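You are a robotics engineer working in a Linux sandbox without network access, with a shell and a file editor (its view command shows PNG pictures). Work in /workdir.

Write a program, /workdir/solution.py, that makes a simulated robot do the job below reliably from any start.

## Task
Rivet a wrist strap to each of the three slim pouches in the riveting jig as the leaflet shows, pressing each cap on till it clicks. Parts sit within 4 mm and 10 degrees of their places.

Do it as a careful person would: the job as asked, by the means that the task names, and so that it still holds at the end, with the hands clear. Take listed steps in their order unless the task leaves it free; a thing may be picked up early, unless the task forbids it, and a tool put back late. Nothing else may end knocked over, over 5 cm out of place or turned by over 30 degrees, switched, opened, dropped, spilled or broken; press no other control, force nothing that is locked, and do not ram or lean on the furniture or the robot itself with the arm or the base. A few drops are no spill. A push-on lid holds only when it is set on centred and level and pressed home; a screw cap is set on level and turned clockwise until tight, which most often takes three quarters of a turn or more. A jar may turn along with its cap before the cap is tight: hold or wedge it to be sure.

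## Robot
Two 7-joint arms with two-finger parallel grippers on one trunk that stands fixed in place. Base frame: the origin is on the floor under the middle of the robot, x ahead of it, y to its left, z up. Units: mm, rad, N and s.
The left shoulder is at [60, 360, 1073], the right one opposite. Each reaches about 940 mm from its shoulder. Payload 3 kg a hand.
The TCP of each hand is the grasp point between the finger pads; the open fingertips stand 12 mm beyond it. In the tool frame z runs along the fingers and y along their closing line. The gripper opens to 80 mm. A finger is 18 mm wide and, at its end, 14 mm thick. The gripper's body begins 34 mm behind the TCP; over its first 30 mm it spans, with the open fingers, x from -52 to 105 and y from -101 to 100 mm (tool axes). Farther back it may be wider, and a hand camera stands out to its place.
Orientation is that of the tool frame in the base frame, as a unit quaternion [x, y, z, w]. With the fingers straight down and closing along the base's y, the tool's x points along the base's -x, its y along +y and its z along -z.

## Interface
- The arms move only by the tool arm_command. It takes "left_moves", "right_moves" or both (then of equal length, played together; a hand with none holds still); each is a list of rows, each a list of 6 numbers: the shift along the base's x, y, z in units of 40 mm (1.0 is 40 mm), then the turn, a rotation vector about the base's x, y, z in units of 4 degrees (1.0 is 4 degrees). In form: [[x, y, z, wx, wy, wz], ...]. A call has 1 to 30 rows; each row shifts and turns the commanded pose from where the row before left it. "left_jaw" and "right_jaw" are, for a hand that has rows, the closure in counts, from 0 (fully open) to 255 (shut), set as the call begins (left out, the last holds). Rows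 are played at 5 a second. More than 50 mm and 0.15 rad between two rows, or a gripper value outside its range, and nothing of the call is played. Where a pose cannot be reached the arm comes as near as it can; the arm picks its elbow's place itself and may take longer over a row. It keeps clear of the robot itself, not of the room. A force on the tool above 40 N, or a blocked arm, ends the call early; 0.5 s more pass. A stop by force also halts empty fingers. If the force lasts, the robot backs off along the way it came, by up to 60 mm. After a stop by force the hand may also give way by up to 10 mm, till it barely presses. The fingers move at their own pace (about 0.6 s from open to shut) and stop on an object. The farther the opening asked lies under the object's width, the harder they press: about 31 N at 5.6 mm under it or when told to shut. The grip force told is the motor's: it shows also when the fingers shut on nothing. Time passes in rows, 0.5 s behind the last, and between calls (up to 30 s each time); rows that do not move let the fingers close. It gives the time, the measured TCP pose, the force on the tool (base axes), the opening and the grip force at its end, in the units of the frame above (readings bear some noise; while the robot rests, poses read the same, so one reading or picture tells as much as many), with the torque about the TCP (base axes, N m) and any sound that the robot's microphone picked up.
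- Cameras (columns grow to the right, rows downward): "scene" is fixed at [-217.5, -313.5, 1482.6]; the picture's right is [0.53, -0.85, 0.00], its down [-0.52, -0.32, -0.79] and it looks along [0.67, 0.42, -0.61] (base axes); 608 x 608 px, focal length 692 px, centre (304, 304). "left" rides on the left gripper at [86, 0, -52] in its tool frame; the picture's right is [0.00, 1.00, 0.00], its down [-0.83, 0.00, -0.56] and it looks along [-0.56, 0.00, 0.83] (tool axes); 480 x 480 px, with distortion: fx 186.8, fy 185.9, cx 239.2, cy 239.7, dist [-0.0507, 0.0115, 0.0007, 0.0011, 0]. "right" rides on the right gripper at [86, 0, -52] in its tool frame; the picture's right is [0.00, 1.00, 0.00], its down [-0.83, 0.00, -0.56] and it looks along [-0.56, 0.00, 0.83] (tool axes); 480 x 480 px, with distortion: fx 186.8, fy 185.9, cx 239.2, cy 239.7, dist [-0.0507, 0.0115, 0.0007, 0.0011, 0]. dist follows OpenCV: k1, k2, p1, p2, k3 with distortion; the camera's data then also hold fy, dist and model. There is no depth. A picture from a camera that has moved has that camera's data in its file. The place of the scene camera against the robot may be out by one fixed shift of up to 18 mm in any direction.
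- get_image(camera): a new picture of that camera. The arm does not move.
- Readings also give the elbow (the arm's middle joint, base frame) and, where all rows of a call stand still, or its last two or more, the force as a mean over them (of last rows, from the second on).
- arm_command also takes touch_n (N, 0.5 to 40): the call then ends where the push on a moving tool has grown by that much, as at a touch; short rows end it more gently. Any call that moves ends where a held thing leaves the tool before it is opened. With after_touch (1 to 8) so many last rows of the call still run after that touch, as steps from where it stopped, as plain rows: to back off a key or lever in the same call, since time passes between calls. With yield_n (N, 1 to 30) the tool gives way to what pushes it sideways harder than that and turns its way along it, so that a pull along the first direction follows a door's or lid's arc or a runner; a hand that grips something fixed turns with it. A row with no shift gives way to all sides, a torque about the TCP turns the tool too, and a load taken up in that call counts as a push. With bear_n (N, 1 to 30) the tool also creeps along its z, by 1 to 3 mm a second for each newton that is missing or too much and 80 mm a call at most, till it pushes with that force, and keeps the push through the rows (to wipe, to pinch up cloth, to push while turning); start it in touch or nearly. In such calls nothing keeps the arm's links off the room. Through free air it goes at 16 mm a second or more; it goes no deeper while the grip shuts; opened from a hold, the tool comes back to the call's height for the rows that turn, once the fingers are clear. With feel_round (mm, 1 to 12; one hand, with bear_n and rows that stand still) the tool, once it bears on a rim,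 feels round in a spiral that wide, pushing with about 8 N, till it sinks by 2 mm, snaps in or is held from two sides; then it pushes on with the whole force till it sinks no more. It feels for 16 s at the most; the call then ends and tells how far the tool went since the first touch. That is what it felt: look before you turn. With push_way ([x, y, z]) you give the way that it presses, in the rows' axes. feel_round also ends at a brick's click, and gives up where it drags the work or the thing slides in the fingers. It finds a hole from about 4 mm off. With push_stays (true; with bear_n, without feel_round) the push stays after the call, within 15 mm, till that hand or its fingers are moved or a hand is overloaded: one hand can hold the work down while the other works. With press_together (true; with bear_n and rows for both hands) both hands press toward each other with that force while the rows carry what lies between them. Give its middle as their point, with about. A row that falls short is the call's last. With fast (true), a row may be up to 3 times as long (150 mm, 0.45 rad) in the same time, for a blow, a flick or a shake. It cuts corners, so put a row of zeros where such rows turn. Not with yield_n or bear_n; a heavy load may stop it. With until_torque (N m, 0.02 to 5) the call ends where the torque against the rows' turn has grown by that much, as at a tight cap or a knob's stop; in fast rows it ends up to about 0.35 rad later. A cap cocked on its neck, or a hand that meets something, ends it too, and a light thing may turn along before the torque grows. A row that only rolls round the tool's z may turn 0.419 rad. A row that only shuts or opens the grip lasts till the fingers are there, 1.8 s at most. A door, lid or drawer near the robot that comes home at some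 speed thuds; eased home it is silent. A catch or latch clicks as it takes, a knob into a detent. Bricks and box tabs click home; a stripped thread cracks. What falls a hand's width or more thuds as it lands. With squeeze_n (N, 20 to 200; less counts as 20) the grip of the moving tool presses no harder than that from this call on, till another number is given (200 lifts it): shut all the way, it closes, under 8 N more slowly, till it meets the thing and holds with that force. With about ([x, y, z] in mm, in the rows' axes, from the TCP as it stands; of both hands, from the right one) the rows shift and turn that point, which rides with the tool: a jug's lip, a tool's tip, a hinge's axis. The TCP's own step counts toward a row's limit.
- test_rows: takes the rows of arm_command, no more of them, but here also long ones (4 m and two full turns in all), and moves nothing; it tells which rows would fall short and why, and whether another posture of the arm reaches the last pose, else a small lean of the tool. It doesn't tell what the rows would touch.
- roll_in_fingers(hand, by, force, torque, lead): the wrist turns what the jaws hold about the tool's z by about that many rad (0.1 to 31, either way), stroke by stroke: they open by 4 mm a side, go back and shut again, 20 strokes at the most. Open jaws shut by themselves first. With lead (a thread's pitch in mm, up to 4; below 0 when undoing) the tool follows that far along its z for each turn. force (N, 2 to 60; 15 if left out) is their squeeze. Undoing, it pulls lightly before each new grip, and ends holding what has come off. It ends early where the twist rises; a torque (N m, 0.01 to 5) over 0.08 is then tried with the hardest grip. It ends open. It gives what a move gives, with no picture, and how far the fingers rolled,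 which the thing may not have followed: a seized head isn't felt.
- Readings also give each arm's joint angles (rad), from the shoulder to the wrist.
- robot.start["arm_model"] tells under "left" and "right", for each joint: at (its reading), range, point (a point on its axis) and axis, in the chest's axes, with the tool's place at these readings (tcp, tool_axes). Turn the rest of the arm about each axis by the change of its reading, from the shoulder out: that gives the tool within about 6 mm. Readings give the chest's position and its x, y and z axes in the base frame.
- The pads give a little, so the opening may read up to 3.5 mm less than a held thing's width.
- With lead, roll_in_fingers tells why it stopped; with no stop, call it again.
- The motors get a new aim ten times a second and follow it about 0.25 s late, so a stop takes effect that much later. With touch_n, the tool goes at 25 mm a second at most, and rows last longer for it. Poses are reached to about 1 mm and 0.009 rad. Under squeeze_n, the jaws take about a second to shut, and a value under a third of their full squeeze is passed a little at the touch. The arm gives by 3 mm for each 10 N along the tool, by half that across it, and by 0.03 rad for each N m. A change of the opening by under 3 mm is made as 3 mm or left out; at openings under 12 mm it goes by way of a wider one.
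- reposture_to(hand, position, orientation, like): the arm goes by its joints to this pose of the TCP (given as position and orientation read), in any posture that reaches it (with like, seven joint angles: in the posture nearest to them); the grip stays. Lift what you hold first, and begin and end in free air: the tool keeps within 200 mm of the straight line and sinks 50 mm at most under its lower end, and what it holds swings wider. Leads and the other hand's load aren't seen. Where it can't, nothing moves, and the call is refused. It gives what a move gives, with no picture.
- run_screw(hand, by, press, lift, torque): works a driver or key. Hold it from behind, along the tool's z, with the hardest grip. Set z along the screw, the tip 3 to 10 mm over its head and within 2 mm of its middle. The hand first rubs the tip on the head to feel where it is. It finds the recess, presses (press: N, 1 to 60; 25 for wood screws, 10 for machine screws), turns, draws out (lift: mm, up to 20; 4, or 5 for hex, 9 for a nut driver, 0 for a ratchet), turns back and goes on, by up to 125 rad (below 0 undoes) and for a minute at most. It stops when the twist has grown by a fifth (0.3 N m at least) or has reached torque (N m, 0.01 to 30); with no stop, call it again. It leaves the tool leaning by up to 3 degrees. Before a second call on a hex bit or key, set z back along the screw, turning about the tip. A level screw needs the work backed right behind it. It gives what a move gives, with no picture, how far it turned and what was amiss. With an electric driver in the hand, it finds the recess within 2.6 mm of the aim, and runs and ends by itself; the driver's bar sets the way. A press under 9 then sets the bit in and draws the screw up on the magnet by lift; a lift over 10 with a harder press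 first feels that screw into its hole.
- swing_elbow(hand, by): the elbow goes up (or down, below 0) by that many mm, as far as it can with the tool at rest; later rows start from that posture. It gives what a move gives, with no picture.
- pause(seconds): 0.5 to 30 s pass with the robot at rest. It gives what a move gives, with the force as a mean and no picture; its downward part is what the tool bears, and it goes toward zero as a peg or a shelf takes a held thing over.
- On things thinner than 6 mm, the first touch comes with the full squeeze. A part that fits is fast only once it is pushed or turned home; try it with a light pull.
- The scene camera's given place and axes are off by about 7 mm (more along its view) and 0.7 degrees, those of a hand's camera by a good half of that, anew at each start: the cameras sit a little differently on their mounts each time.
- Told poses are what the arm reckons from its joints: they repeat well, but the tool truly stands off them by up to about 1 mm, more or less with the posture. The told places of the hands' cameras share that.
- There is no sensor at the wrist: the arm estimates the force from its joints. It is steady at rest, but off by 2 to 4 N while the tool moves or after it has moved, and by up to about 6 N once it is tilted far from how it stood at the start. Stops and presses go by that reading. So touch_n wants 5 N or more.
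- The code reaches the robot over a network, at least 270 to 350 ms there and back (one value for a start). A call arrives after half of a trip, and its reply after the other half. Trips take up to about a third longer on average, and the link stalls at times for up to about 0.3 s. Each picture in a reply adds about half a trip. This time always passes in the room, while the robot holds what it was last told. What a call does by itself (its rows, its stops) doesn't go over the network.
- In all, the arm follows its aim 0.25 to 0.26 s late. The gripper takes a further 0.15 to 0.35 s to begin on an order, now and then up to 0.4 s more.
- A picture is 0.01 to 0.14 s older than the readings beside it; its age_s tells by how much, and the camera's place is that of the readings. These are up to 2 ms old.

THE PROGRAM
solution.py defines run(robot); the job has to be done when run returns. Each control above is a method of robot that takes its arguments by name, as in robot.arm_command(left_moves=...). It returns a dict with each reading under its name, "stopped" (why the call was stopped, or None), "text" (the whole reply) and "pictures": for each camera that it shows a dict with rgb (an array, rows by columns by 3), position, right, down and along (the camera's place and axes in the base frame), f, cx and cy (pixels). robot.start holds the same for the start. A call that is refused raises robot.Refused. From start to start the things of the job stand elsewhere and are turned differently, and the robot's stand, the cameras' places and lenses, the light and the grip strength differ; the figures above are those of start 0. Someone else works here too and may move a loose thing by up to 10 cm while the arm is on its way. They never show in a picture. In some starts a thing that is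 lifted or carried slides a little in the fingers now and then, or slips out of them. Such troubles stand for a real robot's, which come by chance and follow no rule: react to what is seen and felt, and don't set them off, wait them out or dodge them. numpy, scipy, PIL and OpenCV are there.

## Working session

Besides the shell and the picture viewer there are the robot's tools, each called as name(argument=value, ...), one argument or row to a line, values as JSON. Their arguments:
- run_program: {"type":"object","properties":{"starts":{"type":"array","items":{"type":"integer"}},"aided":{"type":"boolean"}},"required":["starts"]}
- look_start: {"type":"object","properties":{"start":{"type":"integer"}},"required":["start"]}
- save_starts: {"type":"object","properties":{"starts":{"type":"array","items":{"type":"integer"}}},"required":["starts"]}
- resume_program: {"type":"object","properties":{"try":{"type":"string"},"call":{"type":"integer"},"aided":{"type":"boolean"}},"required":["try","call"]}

Start 0 reads:
time_s: 0.0
left_position: [466.5, 262.1, 1049.9]
left_orientation: [0.0, 1.0, 0.0, 0.0]
left_force: [0.0, 0.0, 0.0]
left_moment: [0.0, 0.0, 0.0]
left_gripper_width: 80.1
left_grip_force: 0.1
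left_joint angles: [0.093, -0.37, 0.138, 2.515, 0.059, 0.995, 0.188]
left_elbow: [20.9, 352.1, 1397.1]
right_position: [584.9, -190.0, 995.2]
right_orientation: [0.0, 1.0, 0.0, 0.001]
right_force: [0.0, 0.0, 0.0]
right_moment: [0.0, 0.0, 0.0]
right_gripper_width: 80.1
right_grip_force: 0.0
right_joint angles: [0.215, 0.099, 0.099, 2.154, -0.012, 0.89, 0.323]
right_elbow: [169.1, -328.0, 1378.9]
chest position: [0.1, -0.1, 1072.9]
chest axes: [[1.0, 0.0004, 0.0], [-0.0004, 1.0, 0.0], [0.0, 0.0, 1.0]]
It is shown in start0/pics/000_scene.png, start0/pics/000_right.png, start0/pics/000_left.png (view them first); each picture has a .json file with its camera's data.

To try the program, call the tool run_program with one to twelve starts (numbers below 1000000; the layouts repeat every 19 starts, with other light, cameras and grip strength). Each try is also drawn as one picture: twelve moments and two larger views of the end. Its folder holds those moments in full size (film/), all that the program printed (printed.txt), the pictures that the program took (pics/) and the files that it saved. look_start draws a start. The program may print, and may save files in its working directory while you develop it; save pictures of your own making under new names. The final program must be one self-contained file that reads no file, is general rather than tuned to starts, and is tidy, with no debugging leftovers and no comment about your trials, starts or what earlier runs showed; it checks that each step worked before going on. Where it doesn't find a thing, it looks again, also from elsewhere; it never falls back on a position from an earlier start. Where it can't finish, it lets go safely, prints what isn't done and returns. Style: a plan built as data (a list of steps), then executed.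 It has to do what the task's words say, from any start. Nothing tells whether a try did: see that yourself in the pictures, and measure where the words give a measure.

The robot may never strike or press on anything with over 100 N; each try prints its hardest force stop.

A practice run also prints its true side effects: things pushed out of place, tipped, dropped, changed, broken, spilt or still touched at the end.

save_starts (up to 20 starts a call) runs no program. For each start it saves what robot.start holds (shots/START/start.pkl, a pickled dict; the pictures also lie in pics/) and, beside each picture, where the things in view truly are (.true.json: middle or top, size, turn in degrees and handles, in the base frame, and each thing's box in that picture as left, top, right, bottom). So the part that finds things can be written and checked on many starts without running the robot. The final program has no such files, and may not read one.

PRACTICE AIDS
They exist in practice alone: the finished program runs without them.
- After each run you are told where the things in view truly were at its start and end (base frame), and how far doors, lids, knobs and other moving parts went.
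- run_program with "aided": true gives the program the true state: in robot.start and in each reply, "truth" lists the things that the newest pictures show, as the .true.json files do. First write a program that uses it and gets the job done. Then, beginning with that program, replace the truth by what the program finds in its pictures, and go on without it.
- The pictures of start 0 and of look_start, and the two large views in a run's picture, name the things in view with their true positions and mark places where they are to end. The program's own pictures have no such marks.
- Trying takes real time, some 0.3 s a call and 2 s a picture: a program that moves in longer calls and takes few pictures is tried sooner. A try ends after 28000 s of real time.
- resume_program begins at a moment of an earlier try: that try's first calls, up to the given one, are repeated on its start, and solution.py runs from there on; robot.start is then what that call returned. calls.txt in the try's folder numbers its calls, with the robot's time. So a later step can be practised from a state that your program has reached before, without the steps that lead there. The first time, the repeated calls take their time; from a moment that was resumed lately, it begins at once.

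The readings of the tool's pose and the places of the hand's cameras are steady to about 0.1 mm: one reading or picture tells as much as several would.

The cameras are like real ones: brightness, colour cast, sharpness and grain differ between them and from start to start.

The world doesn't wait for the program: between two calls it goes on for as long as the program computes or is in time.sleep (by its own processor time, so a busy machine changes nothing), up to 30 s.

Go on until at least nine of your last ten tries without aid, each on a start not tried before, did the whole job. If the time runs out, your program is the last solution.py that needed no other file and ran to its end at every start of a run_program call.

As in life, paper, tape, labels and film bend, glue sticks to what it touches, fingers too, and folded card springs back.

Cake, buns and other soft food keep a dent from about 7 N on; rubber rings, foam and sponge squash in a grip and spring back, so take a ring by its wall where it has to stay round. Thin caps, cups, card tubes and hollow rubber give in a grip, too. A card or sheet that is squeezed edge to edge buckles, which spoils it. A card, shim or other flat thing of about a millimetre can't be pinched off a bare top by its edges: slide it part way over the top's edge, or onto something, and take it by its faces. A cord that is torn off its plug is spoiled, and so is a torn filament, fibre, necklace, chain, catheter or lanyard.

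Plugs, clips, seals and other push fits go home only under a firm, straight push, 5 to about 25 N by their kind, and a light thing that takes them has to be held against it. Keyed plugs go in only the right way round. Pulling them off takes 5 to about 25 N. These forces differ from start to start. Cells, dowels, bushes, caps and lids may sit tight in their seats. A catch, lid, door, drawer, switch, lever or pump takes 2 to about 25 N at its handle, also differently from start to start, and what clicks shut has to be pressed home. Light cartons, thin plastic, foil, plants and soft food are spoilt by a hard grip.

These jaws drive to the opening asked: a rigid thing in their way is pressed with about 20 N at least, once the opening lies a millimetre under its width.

```bash
cd /workdir; ls -laR . | head -50; cat start0/pics/*.json
```

```text
.:
total 16
drwxr-xr-x  4 agent agent 4096 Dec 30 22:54 .
drwxr-xr-x 22 root  root  4096 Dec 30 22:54 ..
drwxr-xr-x  2 agent agent 4096 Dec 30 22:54 pics
drwxr-xr-x  3 agent agent 4096 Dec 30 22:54 start0

./pics:
total 8
drwxr-xr-x 2 agent agent 4096 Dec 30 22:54 .
drwxr-xr-x 4 agent agent 4096 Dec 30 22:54 ..

./start0:
total 12
drwxr-xr-x 3 agent agent 4096 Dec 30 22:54 .
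drwxr-xr-x 4 agent agent 4096 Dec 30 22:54 ..
drwxr-xr-x 2 agent agent 4096 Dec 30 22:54 pics

./start0/pics:
total 1108
drwxr-xr-x 2 agent agent   4096 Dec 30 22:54 .
drwxr-xr-x 3 agent agent   4096 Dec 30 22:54 ..
-rw-r--r-- 1 agent agent    270 Jan  1  1970 000_left.json
-rw-r--r-- 1 agent agent 300881 Jan  1  1970 000_left.png
-rw-r--r-- 1 agent agent    271 Jan  1  1970 000_right.json
-rw-r--r-- 1 agent agent 283514 Jan  1  1970 000_right.png
-rw-r--r-- 1 agent agent    197 Jan  1  1970 000_scene.json
-rw-r--r-- 1 agent agent 521434 Jan  1  1970 000_scene.png
{"position": [379.6, 262.2, 1102.5], "right": [0.001, 1.0, 0.0009], "down": [0.8275, -0.0013, 0.5615], "along": [0.5615, 0.0002, -0.8275], "f": 186.8, "cx": 239.2, "cy": 239.7, "fy": 185.9, "dist": [-0.0507, 0.0115, 0.0007, 0.0011, 0], "model": "radial", "age_s": 0.051}{"position": [499.8, -189.7, 1046.3], "right": [0.0013, 1.0, 0.0011], "down": [0.8266, -0.0017, 0.5627], "along": [0.5627, 0.0002, -0.8266], "f": 186.8, "cx": 239.2, "cy": 239.7, "fy": 185.9, "dist": [-0.0507, 0.0115, 0.0007, 0.0011, 0], "model": "radial", "age_s": 0.04}{"position": [-217.5, -313.5, 1482.6], "right": [0.5291, -0.8485, 0.0], "down": [-0.5183, -0.3232, -0.7918], "along": [0.6718, 0.419, -0.6108], "f": 691.5, "cx": 304.0, "cy": 304.0, "age_s": 0.066}
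```

View /workdir/start0/pics/000_scene.png

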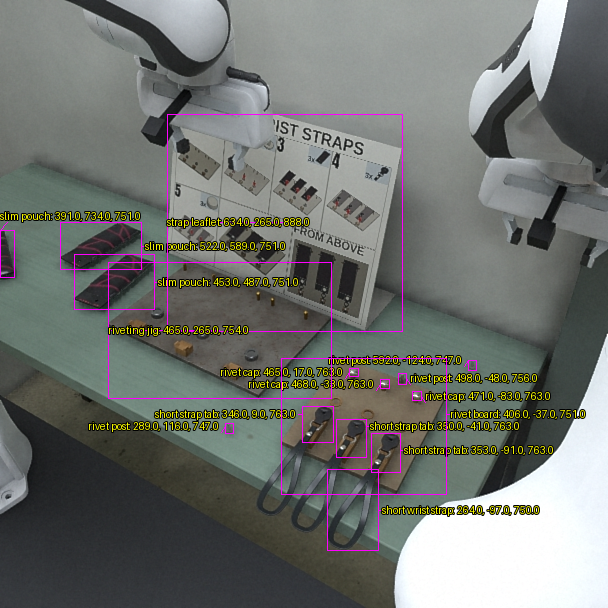

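View /workdir/start0/pics/000_right.png

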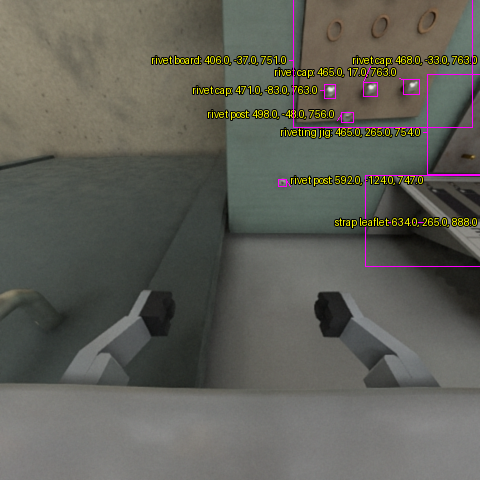

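View /workdir/start0/pics/000_left.png

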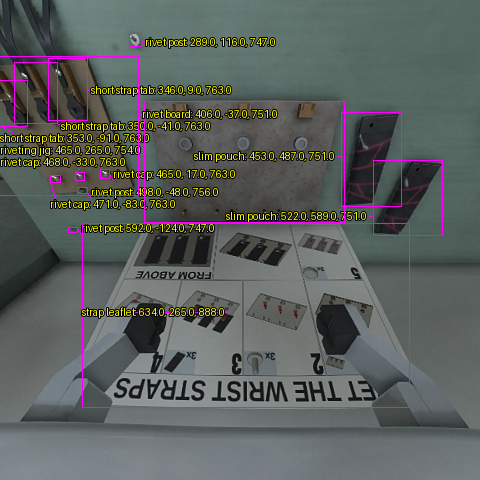

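save_starts(
  starts=[0,1,2,3,4,5,6,7,8,9,10,11,12,13,14,15,16,17,18],
)

```text
shots/0: start.pkl, pics/000_scene.true.json, pics/000_right.true.json, pics/000_left.true.json
shots/1: start.pkl, pics/000_scene.true.json, pics/000_right.true.json, pics/000_left.true.json
shots/2: start.pkl, pics/000_scene.true.json, pics/000_right.true.json, pics/000_left.true.json
shots/3: start.pkl, pics/000_scene.true.json, pics/000_right.true.json, pics/000_left.true.json
shots/4: start.pkl, pics/000_scene.true.json, pics/000_right.true.json, pics/000_left.true.json
shots/5: start.pkl, pics/000_scene.true.json, pics/000_right.true.json, pics/000_left.true.json
shots/6: start.pkl, pics/000_scene.true.json, pics/000_right.true.json, pics/000_left.true.json
shots/7: start.pkl, pics/000_scene.true.json, pics/000_right.true.json, pics/000_left.true.json
shots/8: start.pkl, pics/000_scene.true.json, pics/000_right.true.json, pics/000_left.true.json
shots/9: start.pkl, pics/000_scene.true.json, pics/000_right.true.json, pics/000_left.true.json
shots/10: start.pkl, pics/000_scene.true.json, pics/000_right.true.json, pics/000_left.true.json
shots/11: start.pkl, pics/000_scene.true.json, pics/000_right.true.json, pics/000_left.true.json
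shots/12: start.pkl, pics/000_scene.true.json, pics/000_right.true.json, pics/000_left.true.json
shots/13: start.pkl, pics/000_scene.true.json, pics/000_right.true.json, pics/000_left.true.json
shots/14: start.pkl, pics/000_scene.true.json, pics/000_right.true.json, pics/000_left.true.json
shots/15: start.pkl, pics/000_scene.true.json, pics/000_right.true.json, pics/000_left.true.json
shots/16: start.pkl, pics/000_scene.true.json, pics/000_right.true.json, pics/000_left.true.json
shots/17: start.pkl, pics/000_scene.true.json, pics/000_right.true.json, pics/000_left.true.json
shots/18: start.pkl, pics/000_scene.true.json, pics/000_right.true.json, pics/000_left.true.json
```

```bash
cd /workdir; ls -la . shots shots/0 shots/0/pics; nproc; free -g; python3 -c "import cv2, numpy, scipy; print(cv2.__version__, numpy.__version__, scipy.__version__)"; pip list 2>/dev/null
```

```text
.:
total 20
drwxr-xr-x  5 agent agent 4096 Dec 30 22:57 .
drwxr-xr-x 22 root  root  4096 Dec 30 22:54 ..
drwxr-xr-x  2 agent agent 4096 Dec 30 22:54 pics
drwxr-xr-x 21 agent agent 4096 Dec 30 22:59 shots
drwxr-xr-x  3 agent agent 4096 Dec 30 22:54 start0

shots:
total 84
drwxr-xr-x 21 agent agent 4096 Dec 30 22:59 .
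drwxr-xr-x  5 agent agent 4096 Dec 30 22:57 ..
drwxr-xr-x  3 agent agent 4096 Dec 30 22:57 0
drwxr-xr-x  3 agent agent 4096 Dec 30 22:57 1
drwxr-xr-x  3 agent agent 4096 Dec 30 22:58 10
drwxr-xr-x  3 agent agent 4096 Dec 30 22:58 11
drwxr-xr-x  3 agent agent 4096 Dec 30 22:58 12
drwxr-xr-x  3 agent agent 4096 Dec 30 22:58 13
drwxr-xr-x  3 agent agent 4096 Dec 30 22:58 14
drwxr-xr-x  3 agent agent 4096 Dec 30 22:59 15
drwxr-xr-x  3 agent agent 4096 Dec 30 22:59 16
drwxr-xr-x  3 agent agent 4096 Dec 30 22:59 17
drwxr-xr-x  3 agent agent 4096 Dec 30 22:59 18
drwxr-xr-x  3 agent agent 4096 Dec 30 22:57 2
drwxr-xr-x  3 agent agent 4096 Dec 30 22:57 3
drwxr-xr-x  3 agent agent 4096 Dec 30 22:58 4
drwxr-xr-x  3 agent agent 4096 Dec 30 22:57 5
drwxr-xr-x  3 agent agent 4096 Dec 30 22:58 6
drwxr-xr-x  3 agent agent 4096 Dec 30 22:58 7
drwxr-xr-x  3 agent agent 4096 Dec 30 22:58 8
drwxr-xr-x  3 agent agent 4096 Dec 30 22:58 9

shots/0:
total 2452
drwxr-xr-x  3 agent agent    4096 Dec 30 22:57 .
drwxr-xr-x 21 agent agent    4096 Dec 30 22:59 ..
drwxr-xr-x  2 agent agent    4096 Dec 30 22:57 pics
-rw-r--r--  1 agent agent 2496269 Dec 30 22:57 start.pkl

shots/0/pics:
total 1104
drwxr-xr-x 2 agent agent   4096 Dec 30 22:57 .
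drwxr-xr-x 3 agent agent   4096 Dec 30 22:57 ..
-rw-r--r-- 1 agent agent    270 Jan  1  1970 000_left.json
-rw-r--r-- 1 agent agent 287808 Jan  1  1970 000_left.png
-rw-r--r-- 1 agent agent   2722 Jan  1  1970 000_left.true.json
-rw-r--r-- 1 agent agent    271 Jan  1  1970 000_right.json
-rw-r--r-- 1 agent agent 286528 Jan  1  1970 000_right.png
-rw-r--r-- 1 agent agent   2562 Jan  1  1970 000_right.true.json
-rw-r--r-- 1 agent agent    197 Jan  1  1970 000_scene.json
-rw-r--r-- 1 agent agent 518745 Jan  1  1970 000_scene.png
-rw-r--r-- 1 agent agent   2797 Jan  1  1970 000_scene.true.json
2
               total        used        free      shared  buff/cache   available
Mem:               3           0           3           0           0           3
Swap:              0           0           0
4.12.0 2.3.5 1.16.1
```

```bash
cd /workdir; cat shots/0/pics/000_scene.true.json; echo; python3 -c "
import pickle
s=pickle.load(open('shots/0/start.pkl','rb'))
for k,v in s.items():
    if k=='pictures':
        for c,p in v.items(): print(c,{a:(b if a!='rgb' else b.shape) for a,b in p.items()})
    else: print(k,':',v)
"
mkdir -p tmp; python3 -c "
from PIL import Image
im=Image.open('shots/0/pics/000_scene.png')
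im.crop((160,100,420,340)).resize((1300,1200),Image.LANCZOS).save('tmp/a.png')
im.crop((90,250,490,560)).resize((1400,1085),Image.LANCZOS).save('tmp/b.png')
im=Image.open('shots/0/pics/000_left.png').rotate(180)
im.crop((40,60,440,420)).resize((1400,1260),Image.LANCZOS).save('tmp/c.png')
"
```

```text
{"time_s": 0.0, "things": [{"name": "rivet post", "centre": [289.0, 116.0, 747.0], "size": [12.0, 12.0, 15.0], "yaw": -100.0, "tilt": 0, "foot_top_z": [740.0, 755.0], "box": [225, 423, 233, 433]}, {"name": "slim pouch", "centre": [453.0, 487.0, 751.0], "size": [151.0, 56.0, 22.0], "yaw": -175.0, "tilt": 0, "foot_top_z": [740.0, 762.0], "box": [74, 254, 154, 309]}, {"name": "short strap tab", "centre": [346.0, 9.0, 763.0], "size": [67.0, 22.0, 5.0], "yaw": -176.0, "tilt": 0, "foot_top_z": [761.0, 766.0], "box": [302, 406, 333, 442]}, {"name": "rivet post", "centre": [592.0, -124.0, 747.0], "size": [12.0, 12.0, 15.0], "yaw": 124.0, "tilt": 0, "foot_top_z": [740.0, 755.0], "box": [468, 360, 476, 370]}, {"name": "slim pouch", "centre": [522.0, 589.0, 751.0], "size": [151.0, 56.0, 22.0], "yaw": 176.0, "tilt": 0, "foot_top_z": [740.0, 762.0], "box": [60, 222, 141, 269]}, {"name": "short strap tab", "centre": [350.0, -41.0, 763.0], "size": [67.0, 22.0, 5.0], "yaw": -176.0, "tilt": 0, "foot_top_z": [761.0, 766.0], "box": [336, 419, 366, 457]}, {"name": "rivet post", "centre": [498.0, -48.0, 756.0], "size": [12.0, 12.0, 15.0], "yaw": -77.0, "tilt": 0, "foot_top_z": [749.0, 764.0], "box": [398, 373, 406, 384]}, {"name": "slim pouch", "centre": [391.0, 734.0, 751.0], "size": [151.0, 56.0, 22.0], "yaw": 57.0, "tilt": 0, "foot_top_z": [740.0, 762.0], "box": [0, 230, 14, 277]}, {"name": "short strap tab", "centre": [353.0, -91.0, 763.0], "size": [67.0, 22.0, 5.0], "yaw": -176.0, "tilt":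 0, "foot_top_z": [761.0, 766.0], "box": [371, 433, 400, 472]}, {"name": "rivet cap", "centre": [465.0, 17.0, 763.0], "size": [13.0, 13.0, 7.0], "yaw": -86.0, "tilt": 0, "foot_top_z": [759.0, 766.0], "box": [349, 368, 358, 376]}, {"name": "rivet cap", "centre": [468.0, -33.0, 763.0], "size": [13.0, 13.0, 7.0], "yaw": -86.0, "tilt": 0, "foot_top_z": [759.0, 766.0], "box": [380, 379, 389, 388]}, {"name": "rivet cap", "centre": [471.0, -83.0, 763.0], "size": [13.0, 13.0, 7.0], "yaw": -86.0, "tilt": 0, "foot_top_z": [759.0, 766.0], "box": [412, 391, 421, 400]}, {"name": "strap leaflet", "centre": [634.0, 265.0, 888.0], "size": [420.0, 115.0, 296.0], "yaw": -90.0, "tilt": 0, "foot_top_z": [740.0, 1036.0], "box": [167, 114, 402, 331]}, {"name": "riveting jig", "centre": [465.0, 265.0, 754.0], "size": [300.0, 210.0, 28.0], "yaw": -90.0, "tilt": 0, "foot_top_z": [740.0, 768.0], "box": [108, 262, 331, 398]}, {"name": "rivet board", "centre": [406.0, -37.0, 751.0], "size": [170.0, 190.0, 22.0], "yaw": -86.0, "tilt": 0, "foot_top_z": [740.0, 762.0], "box": [281, 358, 446, 494]}, {"name": "short wrist strap", "centre": [264.0, -97.0, 750.0], "corners": [[215.0, -92.0, 739.0], [216.0, -108.0, 739.0], [318.0, -96.0, 764.0], [317.0, -91.0, 764.0]], "top_z": 764.0, "box": [327, 469, 378, 550]}]}
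stopped : None
text : time_s: 0.0
left_position: [466.5, 262.1, 1049.9]
left_orientation: [0.0, 1.0, 0.0, 0.0]
left_force: [0.0, 0.0, 0.0]
left_moment: [0.0, 0.0, 0.0]
left_gripper_width: 80.1
left_grip_force: 0.1
left_joint angles: [0.093, -0.37, 0.138, 2.515, 0.059, 0.995, 0.188]
left_elbow: [20.9, 352.1, 1397.1]
right_position: [584.9, -190.0, 995.2]
right_orientation: [0.0, 1.0, 0.0, 0.001]
right_force: [0.0, 0.0, 0.0]
right_moment: [0.0, 0.0, 0.0]
right_gripper_width: 80.1
right_grip_force: 0.0
right_joint angles: [0.215, 0.099, 0.099, 2.154, -0.012, 0.89, 0.323]
right_elbow: [169.1, -328.0, 1378.9]
chest position: [0.1, -0.1, 1072.9]
chest axes: [[1.0, 0.0004, 0.0], [-0.0004, 1.0, 0.0], [0.0, 0.0, 1.0]]
time_s : 0.0
left_position : [466.5, 262.1, 1049.9]
left_orientation : [0.0, 1.0, 0.0, 0.0]
left_force : [0.0, 0.0, 0.0]
left_moment : [0.0, 0.0, 0.0]
left_gripper_width : 80.1
left_grip_force : 0.1
left_joint angles : [0.093, -0.37, 0.138, 2.515, 0.059, 0.995, 0.188]
left_elbow : [20.9, 352.1, 1397.1]
right_position : [584.9, -190.0, 995.2]
right_orientation : [0.0, 1.0, 0.0, 0.001]
right_force : [0.0, 0.0, 0.0]
right_moment : [0.0, 0.0, 0.0]
right_gripper_width : 80.1
right_grip_force : 0.0
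right_joint angles : [0.215, 0.099, 0.099, 2.154, -0.012, 0.89, 0.323]
right_elbow : [169.1, -328.0, 1378.9]
chest position : [0.1, -0.1, 1072.9]
chest axes : [[1.0, 0.0004, 0.0], [-0.0004, 1.0, 0.0], [0.0, 0.0, 1.0]]
scene {'position': array([-217.5, -313.5, 1482.6]), 'right': array([ 0.5291, -0.8485,  0.    ]), 'down': array([-0.5183, -0.3232, -0.7918]), 'along': array([ 0.6718,  0.419 , -0.6108]), 'f': 691.5, 'cx': 304.0, 'cy': 304.0, 'age_s': 0.066, 'rgb': (608, 608, 3)}
right {'position': array([ 499.8, -189.7, 1046.3]), 'right': array([0.0013, 1.    , 0.0011]), 'down': array([ 0.8266, -0.0017,  0.5627]), 'along': array([ 5.627e-01,  2.000e-04, -8.266e-01]), 'f': 186.8, 'cx': 239.2, 'cy': 239.7, 'fy': 185.9, 'dist': array([-0.0507,  0.0115,  0.0007,  0.0011,  0.    ]), 'model': 'radial', 'age_s': 0.04, 'rgb': (480, 480, 3)}
left {'position': array([ 379.6,  262.2, 1102.5]), 'right': array([1.e-03, 1.e+00, 9.e-04]), 'down': array([ 0.8275, -0.0013,  0.5615]), 'along': array([ 5.615e-01,  2.000e-04, -8.275e-01]), 'f': 186.8, 'cx': 239.2, 'cy': 239.7, 'fy': 185.9, 'dist': array([-0.0507,  0.0115,  0.0007,  0.0011,  0.    ]), 'model': 'radial', 'age_s': 0.051, 'rgb': (480, 480, 3)}
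arm_model : {'left': {'at': [0.09303, -0.37071, 0.13788, 2.51537, 0.05986, 0.99484, 0.18902], 'range': [[-2.86234, 2.86234], [-1.72788, 1.72788], [-2.86234, 2.86234], [0.10472, 3.03687], [-2.86234, 2.86234], [-0.57596, 3.12414], [-3.64774, 2.07694]], 'point': [[60.0, 360.0, 0.0], [60.0, 360.0, 0.0], [-54.0, 370.6, 294.5], [20.8, 352.3, 324.1], [380.2, 278.5, 184.0], [380.2, 278.5, 184.0], [466.6, 261.9, 76.9]], 'axis': [[0.0, 0.0, -1.0], [0.0928, 0.9957, 0.0], [0.3607, -0.0336, -0.9321], [0.2195, 0.9744, 0.0498], [-0.8236, 0.1577, 0.5448], [0.1878, 0.9822, -0.0004], [0.0004, 0.0003, 1.0]], 'slides': [False, False, False, False, False, False, False], 'tcp': [466.6, 261.9, -23.1], 'tool_axes': [[-1.0, -0.0002, 0.0004], [-0.0002, 1.0, -0.0003], [-0.0004, -0.0003, -1.0]]}, 'right': {'at': [0.21468, 0.09896, 0.09966, 2.15286, -0.01292, 0.88942, 0.32201], 'range': [[-2.86234, 2.86234], [-1.72788, 1.72788], [-2.86234, 2.86234], [0.10472, 3.03687], [-2.86234, 2.86234], [-0.57596, 3.12414], [-3.64774, 2.07694]], 'point': [[60.0, -360.0, 0.0], [60.0, -360.0, 0.0], [90.5, -353.4, 314.5], [168.6, -327.9, 306.3], [501.3, -218.1, 128.9], [501.3, -218.1, 128.9], [584.8, -190.3, 21.9]], 'axis': [[0.0, 0.0, 1.0], [-0.213, 0.9771, 0.0], [0.0965, 0.021, 0.9951], [-0.3086, 0.9511, 0.0098], [0.7374, 0.2458, -0.6292], [-0.3164, 0.9486, -0.0003], [0.0009, 0.0, -1.0]], 'slides': [False, False, False, False, False, False, False], 'tcp': [584.9, -190.3, -78.1], 'tool_axes': [[-1.0, 0.0001, -0.0009], [0.0001, 1.0, 0.0], [0.0009, 0.0, -1.0]]}}
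```

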